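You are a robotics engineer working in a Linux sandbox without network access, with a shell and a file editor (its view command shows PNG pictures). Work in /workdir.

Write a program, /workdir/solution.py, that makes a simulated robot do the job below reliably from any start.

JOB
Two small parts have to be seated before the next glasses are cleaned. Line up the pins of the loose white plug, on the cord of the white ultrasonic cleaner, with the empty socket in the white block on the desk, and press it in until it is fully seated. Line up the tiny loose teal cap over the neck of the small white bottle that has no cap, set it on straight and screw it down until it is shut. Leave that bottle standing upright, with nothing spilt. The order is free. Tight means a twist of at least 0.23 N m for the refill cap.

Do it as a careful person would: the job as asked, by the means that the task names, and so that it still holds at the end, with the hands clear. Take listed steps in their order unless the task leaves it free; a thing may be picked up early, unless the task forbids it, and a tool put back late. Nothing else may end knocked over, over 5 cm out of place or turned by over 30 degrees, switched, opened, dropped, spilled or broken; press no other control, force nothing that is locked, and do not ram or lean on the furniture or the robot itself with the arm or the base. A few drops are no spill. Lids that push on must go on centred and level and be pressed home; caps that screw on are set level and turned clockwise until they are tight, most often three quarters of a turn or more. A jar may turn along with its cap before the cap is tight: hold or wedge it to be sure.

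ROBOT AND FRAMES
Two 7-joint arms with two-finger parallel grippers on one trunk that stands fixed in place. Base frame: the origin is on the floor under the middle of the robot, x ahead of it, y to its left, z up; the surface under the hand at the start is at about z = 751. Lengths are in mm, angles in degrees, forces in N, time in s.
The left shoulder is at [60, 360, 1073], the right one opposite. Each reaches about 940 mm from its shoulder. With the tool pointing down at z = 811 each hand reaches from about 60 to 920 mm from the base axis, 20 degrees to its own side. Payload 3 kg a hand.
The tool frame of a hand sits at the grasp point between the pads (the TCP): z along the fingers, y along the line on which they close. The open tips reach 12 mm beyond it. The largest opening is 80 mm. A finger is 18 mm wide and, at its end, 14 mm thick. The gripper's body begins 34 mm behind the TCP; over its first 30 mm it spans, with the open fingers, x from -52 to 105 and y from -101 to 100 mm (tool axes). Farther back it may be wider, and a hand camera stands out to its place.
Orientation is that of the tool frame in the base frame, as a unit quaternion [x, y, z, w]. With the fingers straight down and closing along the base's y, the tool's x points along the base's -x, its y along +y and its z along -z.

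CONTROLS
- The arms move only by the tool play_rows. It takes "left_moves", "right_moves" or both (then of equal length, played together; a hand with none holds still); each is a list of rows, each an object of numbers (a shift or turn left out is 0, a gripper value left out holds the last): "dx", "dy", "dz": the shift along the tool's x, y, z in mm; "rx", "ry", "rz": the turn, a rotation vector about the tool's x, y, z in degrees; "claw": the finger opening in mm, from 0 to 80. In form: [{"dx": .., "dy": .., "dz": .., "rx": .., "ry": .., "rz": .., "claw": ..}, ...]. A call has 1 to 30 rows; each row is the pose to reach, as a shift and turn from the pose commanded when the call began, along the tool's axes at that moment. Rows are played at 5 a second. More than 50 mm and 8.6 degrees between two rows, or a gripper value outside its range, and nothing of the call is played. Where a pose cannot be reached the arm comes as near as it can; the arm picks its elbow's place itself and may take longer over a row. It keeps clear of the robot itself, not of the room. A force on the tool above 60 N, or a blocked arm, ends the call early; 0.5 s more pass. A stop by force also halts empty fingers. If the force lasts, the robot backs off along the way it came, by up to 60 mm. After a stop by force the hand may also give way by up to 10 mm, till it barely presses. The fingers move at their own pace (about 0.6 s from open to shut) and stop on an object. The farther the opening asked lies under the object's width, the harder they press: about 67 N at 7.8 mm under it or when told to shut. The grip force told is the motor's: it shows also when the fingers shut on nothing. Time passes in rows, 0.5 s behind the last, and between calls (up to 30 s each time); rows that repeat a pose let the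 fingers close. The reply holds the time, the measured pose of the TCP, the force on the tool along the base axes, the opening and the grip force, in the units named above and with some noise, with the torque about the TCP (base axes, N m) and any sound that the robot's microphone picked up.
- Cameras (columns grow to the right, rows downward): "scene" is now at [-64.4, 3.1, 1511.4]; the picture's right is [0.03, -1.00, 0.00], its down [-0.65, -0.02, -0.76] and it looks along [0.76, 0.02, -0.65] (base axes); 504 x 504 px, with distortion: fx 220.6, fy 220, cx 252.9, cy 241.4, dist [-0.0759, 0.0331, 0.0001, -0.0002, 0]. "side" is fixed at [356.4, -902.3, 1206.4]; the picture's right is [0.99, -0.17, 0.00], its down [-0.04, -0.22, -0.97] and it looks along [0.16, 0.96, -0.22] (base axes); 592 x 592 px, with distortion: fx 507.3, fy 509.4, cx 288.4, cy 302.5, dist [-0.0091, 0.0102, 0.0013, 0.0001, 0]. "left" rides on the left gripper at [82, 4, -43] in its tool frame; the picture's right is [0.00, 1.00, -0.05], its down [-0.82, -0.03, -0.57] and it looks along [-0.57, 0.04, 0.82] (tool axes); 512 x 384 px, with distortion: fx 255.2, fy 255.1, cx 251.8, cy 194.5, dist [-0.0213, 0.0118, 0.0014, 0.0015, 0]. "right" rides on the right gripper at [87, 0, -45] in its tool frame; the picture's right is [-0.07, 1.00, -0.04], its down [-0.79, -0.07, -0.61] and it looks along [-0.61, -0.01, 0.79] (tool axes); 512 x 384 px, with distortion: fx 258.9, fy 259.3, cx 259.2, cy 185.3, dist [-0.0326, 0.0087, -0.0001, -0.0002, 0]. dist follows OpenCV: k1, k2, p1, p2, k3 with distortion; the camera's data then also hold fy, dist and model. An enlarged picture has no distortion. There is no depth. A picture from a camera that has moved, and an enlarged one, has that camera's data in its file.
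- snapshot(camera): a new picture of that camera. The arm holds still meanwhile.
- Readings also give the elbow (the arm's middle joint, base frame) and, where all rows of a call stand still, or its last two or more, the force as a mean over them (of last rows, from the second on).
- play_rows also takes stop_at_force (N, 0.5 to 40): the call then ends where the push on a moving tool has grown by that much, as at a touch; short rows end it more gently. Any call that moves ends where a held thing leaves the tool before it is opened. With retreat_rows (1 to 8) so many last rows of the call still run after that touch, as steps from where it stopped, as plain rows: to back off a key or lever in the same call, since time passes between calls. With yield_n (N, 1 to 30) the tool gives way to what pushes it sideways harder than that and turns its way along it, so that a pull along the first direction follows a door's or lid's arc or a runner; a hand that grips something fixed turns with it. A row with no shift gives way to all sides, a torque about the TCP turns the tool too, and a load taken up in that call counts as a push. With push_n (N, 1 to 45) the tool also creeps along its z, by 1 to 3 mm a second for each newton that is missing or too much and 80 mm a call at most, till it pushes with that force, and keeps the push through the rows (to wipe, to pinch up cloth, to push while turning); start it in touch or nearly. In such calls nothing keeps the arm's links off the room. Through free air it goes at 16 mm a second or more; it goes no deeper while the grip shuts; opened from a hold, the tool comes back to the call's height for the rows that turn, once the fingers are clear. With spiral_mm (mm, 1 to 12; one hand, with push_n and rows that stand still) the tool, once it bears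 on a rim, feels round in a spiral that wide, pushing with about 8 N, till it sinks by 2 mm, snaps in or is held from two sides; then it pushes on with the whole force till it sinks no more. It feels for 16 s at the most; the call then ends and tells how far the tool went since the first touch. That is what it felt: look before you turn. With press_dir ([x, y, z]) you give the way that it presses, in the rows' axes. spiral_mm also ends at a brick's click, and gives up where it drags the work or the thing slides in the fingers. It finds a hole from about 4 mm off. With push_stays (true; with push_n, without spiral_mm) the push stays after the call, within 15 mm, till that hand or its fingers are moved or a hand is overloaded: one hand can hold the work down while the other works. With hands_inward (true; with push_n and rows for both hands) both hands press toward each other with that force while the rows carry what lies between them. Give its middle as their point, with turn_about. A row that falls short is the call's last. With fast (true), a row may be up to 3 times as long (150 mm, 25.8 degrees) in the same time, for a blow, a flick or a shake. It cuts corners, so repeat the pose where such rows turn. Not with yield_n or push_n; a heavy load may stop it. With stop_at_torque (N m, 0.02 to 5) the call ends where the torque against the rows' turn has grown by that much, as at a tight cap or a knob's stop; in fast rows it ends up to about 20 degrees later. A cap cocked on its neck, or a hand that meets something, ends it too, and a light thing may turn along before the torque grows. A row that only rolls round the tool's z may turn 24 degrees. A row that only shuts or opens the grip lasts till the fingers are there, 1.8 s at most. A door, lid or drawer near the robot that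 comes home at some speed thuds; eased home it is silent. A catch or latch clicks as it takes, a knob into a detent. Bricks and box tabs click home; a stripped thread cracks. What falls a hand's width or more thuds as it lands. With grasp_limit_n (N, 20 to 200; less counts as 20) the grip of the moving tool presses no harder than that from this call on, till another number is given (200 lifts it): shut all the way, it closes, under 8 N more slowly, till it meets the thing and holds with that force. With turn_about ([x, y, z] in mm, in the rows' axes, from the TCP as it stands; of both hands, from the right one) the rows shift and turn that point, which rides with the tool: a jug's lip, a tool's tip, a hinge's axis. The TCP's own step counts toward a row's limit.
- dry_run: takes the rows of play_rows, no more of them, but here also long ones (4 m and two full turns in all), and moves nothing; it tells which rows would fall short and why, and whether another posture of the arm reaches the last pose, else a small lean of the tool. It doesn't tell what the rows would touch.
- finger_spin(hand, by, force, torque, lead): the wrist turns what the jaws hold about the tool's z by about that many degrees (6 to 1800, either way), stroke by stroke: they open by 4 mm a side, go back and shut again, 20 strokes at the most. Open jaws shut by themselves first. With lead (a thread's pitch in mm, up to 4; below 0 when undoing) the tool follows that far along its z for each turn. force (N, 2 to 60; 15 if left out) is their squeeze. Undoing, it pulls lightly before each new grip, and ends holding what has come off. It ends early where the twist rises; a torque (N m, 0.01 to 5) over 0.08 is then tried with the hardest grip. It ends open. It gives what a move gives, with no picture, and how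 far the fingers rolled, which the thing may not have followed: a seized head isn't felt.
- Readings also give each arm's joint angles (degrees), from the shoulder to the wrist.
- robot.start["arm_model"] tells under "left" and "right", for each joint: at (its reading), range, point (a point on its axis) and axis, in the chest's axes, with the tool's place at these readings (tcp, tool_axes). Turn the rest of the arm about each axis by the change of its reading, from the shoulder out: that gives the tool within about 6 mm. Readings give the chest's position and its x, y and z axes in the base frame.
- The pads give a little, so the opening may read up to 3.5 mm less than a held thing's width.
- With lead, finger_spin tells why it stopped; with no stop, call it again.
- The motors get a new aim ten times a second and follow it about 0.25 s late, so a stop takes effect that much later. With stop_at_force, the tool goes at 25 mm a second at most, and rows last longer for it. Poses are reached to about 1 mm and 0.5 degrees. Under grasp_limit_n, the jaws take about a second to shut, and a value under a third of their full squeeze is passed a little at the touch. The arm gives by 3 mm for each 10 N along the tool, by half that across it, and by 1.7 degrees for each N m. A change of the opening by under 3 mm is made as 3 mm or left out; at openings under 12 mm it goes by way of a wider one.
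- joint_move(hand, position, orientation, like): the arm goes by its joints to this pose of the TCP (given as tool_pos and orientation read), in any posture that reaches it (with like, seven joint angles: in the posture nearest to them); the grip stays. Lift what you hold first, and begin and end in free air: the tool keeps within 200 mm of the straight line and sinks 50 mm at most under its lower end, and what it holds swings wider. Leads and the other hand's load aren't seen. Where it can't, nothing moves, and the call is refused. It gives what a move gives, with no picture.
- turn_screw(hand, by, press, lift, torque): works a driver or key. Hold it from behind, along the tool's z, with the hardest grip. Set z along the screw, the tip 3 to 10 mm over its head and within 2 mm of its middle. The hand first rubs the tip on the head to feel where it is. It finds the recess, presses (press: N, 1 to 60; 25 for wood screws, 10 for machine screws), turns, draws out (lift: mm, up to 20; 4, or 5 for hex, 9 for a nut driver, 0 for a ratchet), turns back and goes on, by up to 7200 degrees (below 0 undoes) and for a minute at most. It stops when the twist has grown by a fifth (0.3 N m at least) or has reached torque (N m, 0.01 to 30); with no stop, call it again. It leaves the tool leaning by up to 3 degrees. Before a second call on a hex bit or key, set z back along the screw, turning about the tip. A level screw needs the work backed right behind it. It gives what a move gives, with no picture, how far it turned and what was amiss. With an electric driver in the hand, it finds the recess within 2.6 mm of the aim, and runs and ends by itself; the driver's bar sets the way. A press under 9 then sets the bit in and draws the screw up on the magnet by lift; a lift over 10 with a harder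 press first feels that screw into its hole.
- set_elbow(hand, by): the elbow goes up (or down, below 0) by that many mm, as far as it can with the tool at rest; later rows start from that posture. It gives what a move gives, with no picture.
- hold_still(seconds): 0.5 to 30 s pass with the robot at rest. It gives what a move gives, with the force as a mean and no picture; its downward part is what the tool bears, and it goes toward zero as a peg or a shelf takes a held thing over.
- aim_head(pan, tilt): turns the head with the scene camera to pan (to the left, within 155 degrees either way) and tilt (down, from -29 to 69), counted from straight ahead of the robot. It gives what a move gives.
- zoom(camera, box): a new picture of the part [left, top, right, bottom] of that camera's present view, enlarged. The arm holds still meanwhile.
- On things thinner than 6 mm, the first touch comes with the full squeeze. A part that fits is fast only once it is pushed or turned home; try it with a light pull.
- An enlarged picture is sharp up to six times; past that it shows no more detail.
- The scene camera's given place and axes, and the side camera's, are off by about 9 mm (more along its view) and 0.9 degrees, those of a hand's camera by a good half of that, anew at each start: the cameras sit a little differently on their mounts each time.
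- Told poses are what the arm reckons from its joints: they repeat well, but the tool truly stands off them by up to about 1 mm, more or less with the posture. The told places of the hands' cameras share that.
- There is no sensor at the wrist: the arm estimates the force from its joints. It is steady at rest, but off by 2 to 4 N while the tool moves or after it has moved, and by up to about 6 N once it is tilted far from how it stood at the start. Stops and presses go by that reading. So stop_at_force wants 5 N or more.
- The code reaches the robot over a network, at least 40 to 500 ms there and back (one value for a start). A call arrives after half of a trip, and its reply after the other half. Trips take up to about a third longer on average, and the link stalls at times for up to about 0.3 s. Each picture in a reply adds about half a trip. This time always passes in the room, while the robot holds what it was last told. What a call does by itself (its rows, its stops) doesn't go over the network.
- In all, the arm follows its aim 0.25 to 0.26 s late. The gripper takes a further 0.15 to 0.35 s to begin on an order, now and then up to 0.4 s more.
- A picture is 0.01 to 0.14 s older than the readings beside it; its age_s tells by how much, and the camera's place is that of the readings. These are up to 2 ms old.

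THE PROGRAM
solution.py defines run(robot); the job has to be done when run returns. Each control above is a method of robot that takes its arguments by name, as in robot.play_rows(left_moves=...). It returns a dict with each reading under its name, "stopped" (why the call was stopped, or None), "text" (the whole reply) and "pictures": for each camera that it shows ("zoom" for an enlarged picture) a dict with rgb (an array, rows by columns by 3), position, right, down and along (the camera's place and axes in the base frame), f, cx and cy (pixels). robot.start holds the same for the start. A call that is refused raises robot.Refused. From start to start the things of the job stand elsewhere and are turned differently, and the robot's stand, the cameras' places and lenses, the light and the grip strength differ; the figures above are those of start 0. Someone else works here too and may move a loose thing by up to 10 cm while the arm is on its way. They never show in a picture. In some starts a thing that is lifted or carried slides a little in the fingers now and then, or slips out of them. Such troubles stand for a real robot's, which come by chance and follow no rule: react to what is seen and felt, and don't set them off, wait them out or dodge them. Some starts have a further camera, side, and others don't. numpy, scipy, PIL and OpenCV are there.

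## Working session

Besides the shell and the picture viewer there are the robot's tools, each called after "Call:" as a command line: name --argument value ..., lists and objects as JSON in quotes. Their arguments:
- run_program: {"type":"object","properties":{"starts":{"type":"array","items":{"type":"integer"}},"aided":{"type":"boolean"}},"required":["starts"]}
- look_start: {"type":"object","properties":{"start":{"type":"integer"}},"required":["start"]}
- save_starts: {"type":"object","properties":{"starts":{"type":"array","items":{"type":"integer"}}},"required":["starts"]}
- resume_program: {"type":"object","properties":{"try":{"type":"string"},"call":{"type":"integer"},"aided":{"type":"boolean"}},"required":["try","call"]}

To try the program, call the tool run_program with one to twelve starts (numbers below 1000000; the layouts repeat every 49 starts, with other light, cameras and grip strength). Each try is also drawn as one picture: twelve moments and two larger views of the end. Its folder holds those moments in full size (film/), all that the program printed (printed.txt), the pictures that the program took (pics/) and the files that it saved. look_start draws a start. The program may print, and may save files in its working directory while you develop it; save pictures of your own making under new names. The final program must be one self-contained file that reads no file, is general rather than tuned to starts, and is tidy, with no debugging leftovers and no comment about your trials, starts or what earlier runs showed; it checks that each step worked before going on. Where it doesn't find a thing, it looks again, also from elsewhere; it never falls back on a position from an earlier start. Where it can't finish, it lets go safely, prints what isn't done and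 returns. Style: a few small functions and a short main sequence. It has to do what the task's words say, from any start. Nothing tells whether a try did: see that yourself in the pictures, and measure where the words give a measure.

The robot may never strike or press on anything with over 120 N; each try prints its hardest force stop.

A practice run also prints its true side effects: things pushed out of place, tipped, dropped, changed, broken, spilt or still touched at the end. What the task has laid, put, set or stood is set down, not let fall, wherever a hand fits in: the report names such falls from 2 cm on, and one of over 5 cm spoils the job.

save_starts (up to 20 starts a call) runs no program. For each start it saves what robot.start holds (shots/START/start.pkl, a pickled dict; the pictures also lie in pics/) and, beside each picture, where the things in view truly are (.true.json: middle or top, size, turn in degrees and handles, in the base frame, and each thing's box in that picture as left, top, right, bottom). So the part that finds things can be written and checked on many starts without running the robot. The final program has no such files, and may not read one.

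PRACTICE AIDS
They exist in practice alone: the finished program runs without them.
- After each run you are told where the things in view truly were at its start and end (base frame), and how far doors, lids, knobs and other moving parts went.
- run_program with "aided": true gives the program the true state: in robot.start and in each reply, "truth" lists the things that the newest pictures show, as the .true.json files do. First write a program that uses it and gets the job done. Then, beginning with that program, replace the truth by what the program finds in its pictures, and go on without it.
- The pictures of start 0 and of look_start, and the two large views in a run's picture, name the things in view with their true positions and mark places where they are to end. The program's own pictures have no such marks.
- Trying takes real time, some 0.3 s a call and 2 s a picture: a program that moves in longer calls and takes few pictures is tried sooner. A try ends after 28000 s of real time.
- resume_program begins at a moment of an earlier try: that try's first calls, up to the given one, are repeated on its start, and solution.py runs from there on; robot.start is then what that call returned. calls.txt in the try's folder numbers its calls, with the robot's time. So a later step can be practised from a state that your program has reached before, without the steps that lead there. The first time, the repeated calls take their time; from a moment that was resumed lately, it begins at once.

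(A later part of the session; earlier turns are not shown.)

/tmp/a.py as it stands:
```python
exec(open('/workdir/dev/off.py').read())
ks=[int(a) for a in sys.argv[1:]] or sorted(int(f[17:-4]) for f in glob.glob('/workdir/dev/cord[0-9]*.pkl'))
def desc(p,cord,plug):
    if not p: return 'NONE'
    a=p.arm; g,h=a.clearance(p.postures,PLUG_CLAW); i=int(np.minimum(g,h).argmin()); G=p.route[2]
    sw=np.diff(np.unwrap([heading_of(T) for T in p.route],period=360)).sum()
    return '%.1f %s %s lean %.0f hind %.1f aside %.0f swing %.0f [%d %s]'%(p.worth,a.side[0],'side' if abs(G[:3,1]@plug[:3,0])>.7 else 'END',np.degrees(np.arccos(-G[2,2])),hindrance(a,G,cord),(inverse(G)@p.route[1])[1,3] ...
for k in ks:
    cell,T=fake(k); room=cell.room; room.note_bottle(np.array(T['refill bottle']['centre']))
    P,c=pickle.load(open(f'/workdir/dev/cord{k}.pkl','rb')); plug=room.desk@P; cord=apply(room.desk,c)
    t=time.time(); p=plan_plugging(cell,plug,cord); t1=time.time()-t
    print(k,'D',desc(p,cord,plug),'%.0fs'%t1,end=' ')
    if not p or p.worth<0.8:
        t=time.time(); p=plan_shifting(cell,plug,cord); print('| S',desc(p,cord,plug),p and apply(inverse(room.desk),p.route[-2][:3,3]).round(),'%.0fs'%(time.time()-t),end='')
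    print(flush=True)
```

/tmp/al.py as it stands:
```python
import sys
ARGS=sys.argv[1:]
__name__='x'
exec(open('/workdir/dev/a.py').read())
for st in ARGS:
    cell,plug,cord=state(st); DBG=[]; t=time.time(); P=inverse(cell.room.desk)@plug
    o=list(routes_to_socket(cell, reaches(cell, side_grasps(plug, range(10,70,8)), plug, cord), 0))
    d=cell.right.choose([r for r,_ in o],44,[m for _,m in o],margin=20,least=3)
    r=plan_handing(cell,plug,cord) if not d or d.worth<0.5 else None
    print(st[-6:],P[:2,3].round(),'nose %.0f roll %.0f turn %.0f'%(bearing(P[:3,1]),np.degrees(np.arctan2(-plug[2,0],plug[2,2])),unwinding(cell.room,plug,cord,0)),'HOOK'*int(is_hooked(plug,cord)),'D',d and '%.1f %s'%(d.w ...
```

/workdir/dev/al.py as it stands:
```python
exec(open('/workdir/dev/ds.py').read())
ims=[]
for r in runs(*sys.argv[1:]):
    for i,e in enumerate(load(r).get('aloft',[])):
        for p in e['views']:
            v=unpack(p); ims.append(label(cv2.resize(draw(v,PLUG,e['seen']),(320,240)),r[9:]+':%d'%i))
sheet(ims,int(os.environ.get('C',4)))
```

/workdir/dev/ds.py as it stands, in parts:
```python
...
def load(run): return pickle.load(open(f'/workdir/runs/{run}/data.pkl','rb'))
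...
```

```bash
cd /workdir && cp -r src src_bak_085; C=6 python dev/al.py 085; cut -c1-150 runs/085_start466/long.txt | grep -A12 "aloft 0.45"; cut -c1-150 runs/085_start459/long.txt | sed -n '/plan_handing/,/in hand/p' | grep -v "zoom" | awk 'NR>12' | cut -c1-130 | sed 's/Tz [-0-9.]* [-0-9.]* //'; python - <<'E'
import pickle
D=pickle.load(open('/workdir/runs/085_start459/data.pkl','rb')); print([t['centre'][:2] for t in D['truth']['ultrasonic cleaner']]); print(D['desk'][:3,3])
E
```

```text
  aloft 0.45 [ 2.53 -2.79 -2.46] [ 3.48  5.36 -0.05] (array([ 7.31, -2.22, 12.02]), 47, 45)
   #153 play_ l 252.2 [629.8, -2.0, 930.0] F [0.0, -2.1, -0.8] Tz -0.05 -0.16 gap 56.1 0.1 [  72.   38.  -29.  118. -123.   66. -174.]  ['heard: thud'
   #154 play_ l 254.6 [529.9, -6.0, 920.3] F [1.1, -2.5, -1.9] Tz -0.1 -0.18 gap 56.1 0.1 [  80.   31.  -26.  131. -117.   74. -174.]  
#154 hand_over FAILED the plug has slid in the fingers
TROUBLE plug_in the plug has slid in the fingers 
   #155 joint l 256.6 [540.2, 41.2, 1014.5] F [-0.4, -2.7, -1.9] Tz 0.08 -0.12 gap 56.1 0.0 [  66.   14.  -15.  132. -101.   76. -153.]  
   #156 joint l 258.2 [525.2, 121.8, 1064.7] F [0.6, -0.9, -0.6] Tz -0.12 -0.21 gap 56.1 0.1 [  62.   -2.  -16.  136.  -81.   72. -125.]  
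   #157 joint l 260.0 [495.3, 195.7, 1097.8] F [0.8, -1.1, -1.3] Tz -0.13 -0.12 gap 56.1 0.0 [ 34. -16.   3. 139. -56.  67. -93.]  
   #158 joint l 261.8 [481.2, 275.3, 1136.9] F [1.0, -1.3, -1.4] Tz 0.0 0.06 gap 56.1 0.1 [ 15. -25.   6. 137. -27.  67. -59.]  
   #159 joint l 263.3 [458.9, 383.2, 1177.0] F [-0.5, -2.3, 0.1] Tz -0.07 -0.06 gap 56.1 0.1 [  2. -30.  -0. 134. -12.  75. -34.]  
   #160 joint l 264.8 [399.7, 480.1, 1200.3] F [0.9, 0.5, 0.0] Tz -0.16 -0.06 gap 56.1 0.0 [ -6. -37. -10. 134.  -6.  83. -13.]  
   #161 joint r 267.9 [610.2, -163.1, 1065.0] F [-1.7, 0.2, -0.7] Tz -0.07 -0.12 gap 56.1 0.1 [-19.  10.  35. 110.  14.  65. -47.]  
   #162 joint r 270.2 [529.7, -254.9, 1125.6] F [-1.4, -2.0, -0.8] Tz -0.08 -0.06 gap 56.1 0.1 [-15. -12.  25. 121.   6.  74. -40.]  
   #111 play_ r 181.6 [597.0, 24.8, 805.8] F [2.4, 1.4, -0.1] gap 52.1 0.1 [ 78.  49. -37. 114.  41.   5.  52.]  
   #112 play_ r 182.5 [596.8, 24.8, 804.6] F [2.4, 1.4, -0.8] gap 52.1 0.1 [ 78.  49. -36. 114.  41.   5.  52.] {'st
   #113 play_ r 184.2 [598.0, 25.6, 806.1] F [0.7, 0.7, 0.1] gap 52.1 0.1 [ 78.  49. -36. 114.  41.   5.  52.]  
   #114 play_ r 185.6 [596.9, 24.5, 805.6] F [-0.3, 1.5, -0.7] gap 52.1 0.0 [ 78.  49. -36. 114.  41.   5.  52.]  
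   #115 play_ r 186.9 [597.3, 24.9, 805.5] F [1.6, 1.5, 0.3] gap 52.1 0.0 [ 78.  50. -37. 114.  41.   5.  53.]  
   #116 play_ r 188.2 [596.8, 24.6, 805.3] F [0.8, 3.1, 1.1] gap 52.1 0.1 [ 78.  49. -36. 114.  41.   5.  52.]  
  confirm plug 0.86 [-1.73 -0.37  0.35] [ 0.44  2.85 -0.86]
   #118 play_ r 191.0 [613.3, 25.1, 777.6] F [1.2, 0.1, -1.9] gap 52.1 0.0 [ 73.  53. -33. 109.  42.   4.  51.] {'sto
   #119 play_ r 191.9 [612.4, 25.9, 777.7] F [1.2, 0.7, -1.0] gap 52.1 0.0 [ 74.  54. -34. 109.  42.   4.  52.]  
   #120 play_ r 193.3 [612.5, 25.0, 778.0] F [0.7, 1.3, 1.8] gap 52.1 0.1 [ 74.  53. -33. 109.  42.   4.  52.]  
   #121 play_ r 194.6 [613.4, 25.1, 777.9] F [2.0, 0.8, 0.9] gap 52.1 0.1 [ 74.  54. -33. 109.  42.   4.  52.]  
   #122 play_ r 195.9 [612.5, 25.0, 778.4] F [-0.3, 2.7, -1.0] gap 52.1 0.0 [ 73.  53. -33. 110.  41.   4.  52.]  
   #123 play_ r 197.8 [612.3, 25.5, 778.3] F [-0.1, 1.2, -2.2] gap 39.9 52.6 [ 73.  53. -33. 110.  41.   4.  52.]  
   #124 play_ r 198.7 [612.3, 25.5, 778.3] F [-0.2, 1.2, -2.1] gap 39.9 52.1 [ 73.  53. -33. 110.  41.   4.  52.]  
   #125 play_ r 200.1 [615.1, 24.8, 797.4] F [0.5, 2.0, -1.6] gap 39.9 51.5 [ 75.  52. -36. 110.  41.   6.  52.]  
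   #126 play_ r 201.8 [613.8, 26.2, 827.2] F [0.4, -0.9, -1.3] gap 39.9 52.4 [ 64.  47. -34.  96.  33.  48.  48.]  
   #127 play_ r 203.8 [609.9, 10.8, 827.6] F [-0.5, 0.6, 0.3] gap 39.9 51.5 [ 59.  42. -28. 100.  27.  44.  12.]  
   #128 play_ r 205.7 [606.6, -3.6, 828.2] F [0.7, 1.6, -0.8] gap 39.9 52.0 [ 53.  39. -21. 103.  20.  42. -24.]  
   #129 play_ r 207.6 [601.8, -17.9, 827.6] F [1.4, 1.5, -1.0] gap 39.9 51.7 [ 47.  36. -15. 106.  14.  39. -60.]  
   #130 play_ r 211.6 [507.6, 66.5, 967.6] F [2.4, 2.9, -4.0] gap 39.9 52.0 [  -4.   37.   33.  129.  124.   86. -15
   #131 play_ l 213.4 [400.1, 479.7, 1199.9] F [-0.5, 2.2, -0.6] gap 38.3 0.0 [ -6. -37. -10. 134.  -6.  83. -13.]  
   #132 joint l 215.3 [472.2, 388.7, 1118.3] F [-2.8, 2.7, -1.1] gap 38.3 0.0 [ -9. -24.  -2. 136.  17.  72. -25.]  
   #133 joint l 217.1 [486.4, 271.2, 1050.2] F [-2.9, 1.9, -1.0] gap 38.3 0.0 [ -6. -10.  -1. 139.  52.  76. -34.]  
   #134 joint l 219.0 [527.1, 199.3, 985.0] F [-4.6, 2.4, -0.7] gap 38.3 0.1 [ -6.  19.  -0. 130.  79.  97. -45.]  
  aloft 0.83 [ 0.41 -0.84 -0.7 ] [ 1.33 -0.33 -1.33] (array([-0.39,  0.01,  0.34]), 90, 90)
   #137 play_ l 223.6 [519.9, 133.8, 985.9] F [-3.4, 4.7, -1.9] gap 38.3 0.1 [ -2.  16.   4. 133.  86.  90. -43.] {'s
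   #138 play_ l 224.5 [518.7, 133.0, 987.2] F [-3.0, 3.7, -2.3] gap 38.3 0.1 [ -2.  16.   4. 134.  87.  90. -43.]  
   #139 play_ l 225.9 [518.9, 133.2, 985.4] F [-2.5, 2.9, -1.4] gap 38.3 0.1 [ -2.  16.   4. 133.  86.  90. -43.]  
   #140 play_ l 227.2 [519.6, 133.4, 986.6] F [-4.1, 2.4, -1.2] gap 38.3 0.1 [ -2.  16.   4. 133.  86.  90. -43.]  
   #141 play_ l 228.8 [518.6, 133.6, 986.8] F [-3.0, 3.3, -1.2] gap 38.3 0.1 [ -2.  16.   4. 133.  86.  90. -43.]  
  aloft 0.82 [ 0.04  0.15 -0.19] [-0.12  0.45  0.22] (array([-0.28, -0.19,  0.33]), 90, 90)
   #144 play_ l 232.1 [516.4, 101.3, 985.3] F [-2.1, 3.7, -3.4] gap 38.3 0.1 [  0.  17.   6. 133.  90.  88. -43.] {'st
   #145 play_ l 233.1 [516.6, 101.5, 985.2] F [-2.0, 3.6, -2.2] gap 38.3 0.1 [  0.  17.   6. 133.  90.  88. -44.]  
   #146 play_ l 234.4 [516.0, 102.3, 986.2] F [-3.5, 2.9, -0.8] gap 38.3 0.0 [  0.  16.   6. 133.  90.  88. -43.]  
   #147 play_ l 235.8 [516.1, 101.2, 986.2] F [-2.4, 2.7, -0.7] gap 38.3 0.1 [  0.  16.   6. 133.  90.  88. -44.]  
   #148 play_ l 237.1 [516.3, 101.5, 986.1] F [-3.3, 2.7, -2.1] gap 38.3 0.0 [  0.  17.   6. 133.  90.  88. -43.]  
   #149 play_ l 238.4 [515.6, 101.6, 985.8] F [-4.6, 2.6, -0.9] gap 22.8 52.2 [  0.  16.   6. 133.  90.  88. -43.]  
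   #150 play_ r 239.6 [507.6, 66.8, 967.5] F [-0.8, 1.6, -2.6] gap 55.8 0.0 [  -4.   37.   33.  129.  124.   86. -159.
   #151 play_ r 241.9 [486.3, -23.0, 927.7] F [0.6, 1.4, -2.9] gap 56.1 0.0 [ -10.   37.   27.  137.  114.   95. -162
  aloft 0.87 [ 0.04 -0.86  0.19] [-0.43  0.26 -1.11] (array([-0.16,  0.08,  0.59]), 90, 89)
   #154 joint r 245.1 [473.2, -4.0, 999.2] F [0.7, 1.5, -2.5] gap 56.1 0.0 [  -8.   15.   30.  139.  108.   80. -136.
   #155 joint r 247.1 [484.9, -37.9, 1006.6] F [0.6, 3.6, -1.0] gap 56.1 0.0 [ -8.   1.  31. 145. 114.  62. -90.]  
   #156 joint r 248.9 [459.8, -19.8, 999.8] F [2.5, 2.3, -1.3] gap 56.1 0.1 [ -1.  -4.  35. 152. 148.  55. -56.]  
   #157 play_ r 250.3 [460.0, -19.9, 999.8] F [2.8, 2.1, -1.4] gap 52.1 0.0 [ -1.  -4.  35. 152. 148.  55. -56.]  
  confirm plug 0.94 [-0.64  0.1   0.3 ] [0.78 0.54 0.61]
   #159 play_ r 254.4 [494.1, 38.8, 990.5] F [1.1, 3.3, -2.7] gap 52.1 0.1 [  7.   8.  30. 140. 151.  50. -62.] {'sto
   #160 play_ r 255.4 [494.3, 37.8, 990.6] F [1.1, 2.0, -3.6] gap 52.1 0.1 [  7.   8.  30. 140. 152.  51. -63.]  
   #161 play_ r 256.7 [493.8, 38.6, 990.4] F [0.7, 3.4, -4.7] gap 52.1 0.0 [  7.   8.  30. 140. 152.  50. -63.]  
   #162 play_ r 258.1 [494.0, 38.4, 990.4] F [1.3, 1.8, -4.3] gap 52.1 0.0 [  7.   8.  30. 140. 152.  50. -63.]  
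   #163 play_ r 259.0 [494.5, 38.1, 990.7] F [1.7, 1.7, -4.3] gap 52.1 0.1 [  7.   8.  30. 140. 151.  50. -62.] {'sto
   #164 play_ r 260.0 [493.5, 38.0, 990.5] F [3.2, 1.4, -4.3] gap 52.1 0.1 [  7.   8.  30. 140. 152.  51. -63.]  
   #165 play_ r 261.3 [494.4, 38.0, 991.3] F [1.2, -1.8, -3.6] gap 52.1 0.2 [  7.   8.  30. 140. 152.  50. -63.]  
   #166 play_ r 262.7 [493.8, 38.4, 990.7] F [2.4, 0.7, -2.4] gap 52.1 0.1 [  7.   8.  30. 140. 152.  50. -63.]  
   #167 play_ r 264.0 [494.0, 38.2, 990.7] F [1.2, 0.9, -1.3] gap 52.1 0.0 [  7.   8.  30. 140. 151.  51. -62.]  
  confirm plug 0.9 [ 2.46  1.2  -0.24] [-1.92  0.7  -1.23]
   #169 play_ r 266.8 [513.1, 67.0, 985.1] F [0.4, 0.4, -1.4] gap 52.1 0.1 [  9.  14.  30. 133. 153.  48. -66.] {'sto
   #170 play_ r 267.7 [513.3, 67.0, 987.3] F [1.1, 1.0, -1.6] gap 52.1 0.1 [  9.  13.  30. 133. 153.  47. -65.]  
   #171 play_ r 269.0 [512.9, 66.0, 986.1] F [2.2, 1.0, -2.1] gap 52.1 0.1 [  9.  13.  30. 133. 153.  48. -65.]  
   #172 play_ r 270.4 [512.8, 67.1, 986.0] F [3.4, -0.2, -3.9] gap 52.1 0.0 [  9.  14.  30. 133. 153.  48. -66.]  
   #173 play_ r 271.7 [512.9, 66.9, 986.8] F [1.9, 2.2, -1.9] gap 52.1 0.1 [  9.  13.  30. 133. 153.  47. -65.]  
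   #174 play_ r 273.6 [512.6, 67.1, 986.1] F [1.7, 2.3, -2.1] gap 36.0 52.0 [  9.  13.  30. 133. 153.  47. -65.]  
   #175 play_ r 274.5 [512.6, 67.1, 986.1] F [1.7, 2.2, -2.2] gap 36.0 51.5 [  9.  13.  30. 133. 153.  47. -65.]  
   #176 play_ l 276.1 [516.0, 101.0, 985.5] F [-2.2, 1.4, -2.3] gap 55.8 0.0 [  0.  16.   6. 133.  90.  88. -43.]  
   #177 play_ l 278.5 [524.6, 201.1, 985.9] F [-0.6, 0.7, -2.5] gap 55.8 0.1 [ -7.  18.   0. 132.  80.  96. -43.]  
   #178 joint l 280.6 [451.0, 253.3, 1059.9] F [-1.5, -0.4, -3.2] gap 55.8 0.0 [ -7.  -6.  -2. 137.  53.  92. -37.]  
   #179 joint l 282.3 [427.1, 361.5, 1126.1] F [-1.3, 0.7, -3.4] gap 55.8 0.1 [ -1. -26. -10. 137.  20.  84. -28.]  
   #180 joint l 283.8 [400.3, 480.4, 1199.6] F [-0.8, 0.6, -2.0] gap 55.8 0.2 [-12. -36.  -6. 134.  -3.  82. -16.]  
   #181 play_ r 285.2 [510.9, 65.0, 1006.9] F [2.4, 3.1, -6.7] gap 36.0 51.6 [  9.  10.  30. 134. 152.  46. -63.]  
   #182 play_ r 288.6 [513.4, 71.1, 827.5] F [-0.1, -0.7, 0.6] gap 36.0 51.6 [ 53.  34. -10. 110.   8.  37.  44.]  
   #183 play_ r 291.1 [537.5, 56.2, 827.3] F [1.7, -1.2, 0.6] gap 36.0 51.8 [ 38.  34.   3. 108.  -2.  37. -15.]  
   #184 play_ r 293.6 [560.3, 40.4, 827.4] F [-0.3, 2.3, -0.2] gap 36.0 51.9 [ 26.  36.  14. 106. -13.  40. -74.]  
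   #185 play_ r 296.2 [584.4, 25.5, 828.0] F [1.5, 0.8, -0.4] gap 36.0 52.3 [  13.   40.   26.  103.  -25.   42. -13
   #186 play_ r 299.4 [717.5, -65.1, 825.1] F [0.5, 2.8, -1.8] gap 36.0 52.0 [  44.   45.  -20.   99. -141.   25.  -
  in hand 0.96 [-0.38  2.76  0.81] [-0.48 -0.67 -0.53]
[[576.0, 321.0], [576.0, 321.0], [576.0, 321.0], [576.0, 321.0], [576.0, 321.0], [576.0, 321.0], [576.0, 321.0], [576.0, 321.0], [576.0, 321.0], [576.0, 321.0], [576.0, 321.0], [576.0, 321.0], [576.0, 321.0], [576.0, 321.0], [576.0, 321.0], [576.0, 321.0], [576.0, 321.0], [576.0, 321.0], [576.0, 321.0], [576.0, 321.0], [576.0, 321.0], [576.0, 321.0], [576.0, 321.0], [576.0, 321.0], [576.0, 321.0], [576.0, 321.0], [576.0, 321.0], [576.0, 321.0], [576.0, 321.0], [576.0, 321.0], [576.0, 321.0], [576.0, 321.0], [576.0, 321.0], [576.0, 321.0], [576.0, 321.0], [576.0, 321.0], [576.0, 321.0], [576.0, 321.0], [576.0, 321.0], [576.0, 321.0], [576.0, 321.0], [576.0, 321.0], [576.0, 321.0], [576.0, 321.0], [576.0, 321.0], [576.0, 321.0], [576.0, 321.0], [576.0, 321.0], [576.0, 321.0], [576.0, 321.0], [576.0, 321.0], [576.0, 321.0], [576.0, 321.0], [576.0, 321.0], [576.0, 321.0], [576.0, 321.0], [576.0, 321.0], [576.0, 321.0], [576.0, 321.0], [576.0, 321.0], [576.0, 321.0], [576.0, 321.0], [576.0, 321.0], [576.0, 321.0], [576.0, 321.0], [576.0, 321.0], [576.0, 321.0], [576.0, 321.0], [576.0, 321.0], [576.0, 321.0], [576.0, 321.0], [576.0, 321.0], [576.0, 321.0], [576.0, 321.0], [576.0, 321.0], [574.0, 320.0], [574.0, 320.0], [574.0, 320.0], [574.0, 320.0], [574.0, 320.0], [574.0, 320.0], [574.0, 320.0], [574.0, 320.0], [574.0, 320.0], [574.0, 320.0], [574.0, 320.0], [574.0, 320.0], [574.0, 320.0], [574.0, 320.0], [574.0, 320.0], [574.0, 320.0], [574.0, 320.0], [574.0, 320.0], [574.0, 320.0], [574.0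, 320.0], [574.0, 320.0], [574.0, 320.0], [574.0, 320.0], [574.0, 320.0], [574.0, 320.0], [574.0, 320.0], [574.0, 320.0], [574.0, 320.0], [574.0, 320.0], [574.0, 320.0], [574.0, 320.0], [574.0, 320.0], [574.0, 320.0], [574.0, 320.0], [574.0, 320.0], [574.0, 320.0], [574.0, 320.0], [574.0, 320.0], [574.0, 320.0], [574.0, 320.0], [574.0, 320.0], [574.0, 320.0], [574.0, 320.0], [574.0, 320.0], [574.0, 320.0], [574.0, 320.0], [574.0, 320.0], [574.0, 320.0], [574.0, 320.0], [574.0, 320.0], [574.0, 320.0], [559.0, 304.0], [559.0, 304.0], [559.0, 304.0], [559.0, 304.0], [559.0, 304.0], [575.0, 275.0], [577.0, 271.0], [583.0, 261.0], [583.0, 261.0], [583.0, 261.0], [583.0, 261.0], [586.0, 257.0], [586.0, 257.0], [586.0, 257.0], [586.0, 257.0], [586.0, 257.0], [586.0, 257.0], [586.0, 257.0], [586.0, 257.0], [586.0, 257.0], [586.0, 257.0], [586.0, 257.0], [586.0, 257.0], [586.0, 257.0], [586.0, 257.0], [586.0, 257.0], [586.0, 257.0], [586.0, 257.0], [586.0, 257.0], [586.0, 257.0], [586.0, 257.0], [586.0, 257.0], [586.0, 257.0], [586.0, 257.0], [586.0, 257.0], [586.0, 257.0], [588.0, 255.0], [589.0, 254.0], [589.0, 254.0], [589.0, 254.0]]
[784.95668708 -62.29191184 742.60701262]
```

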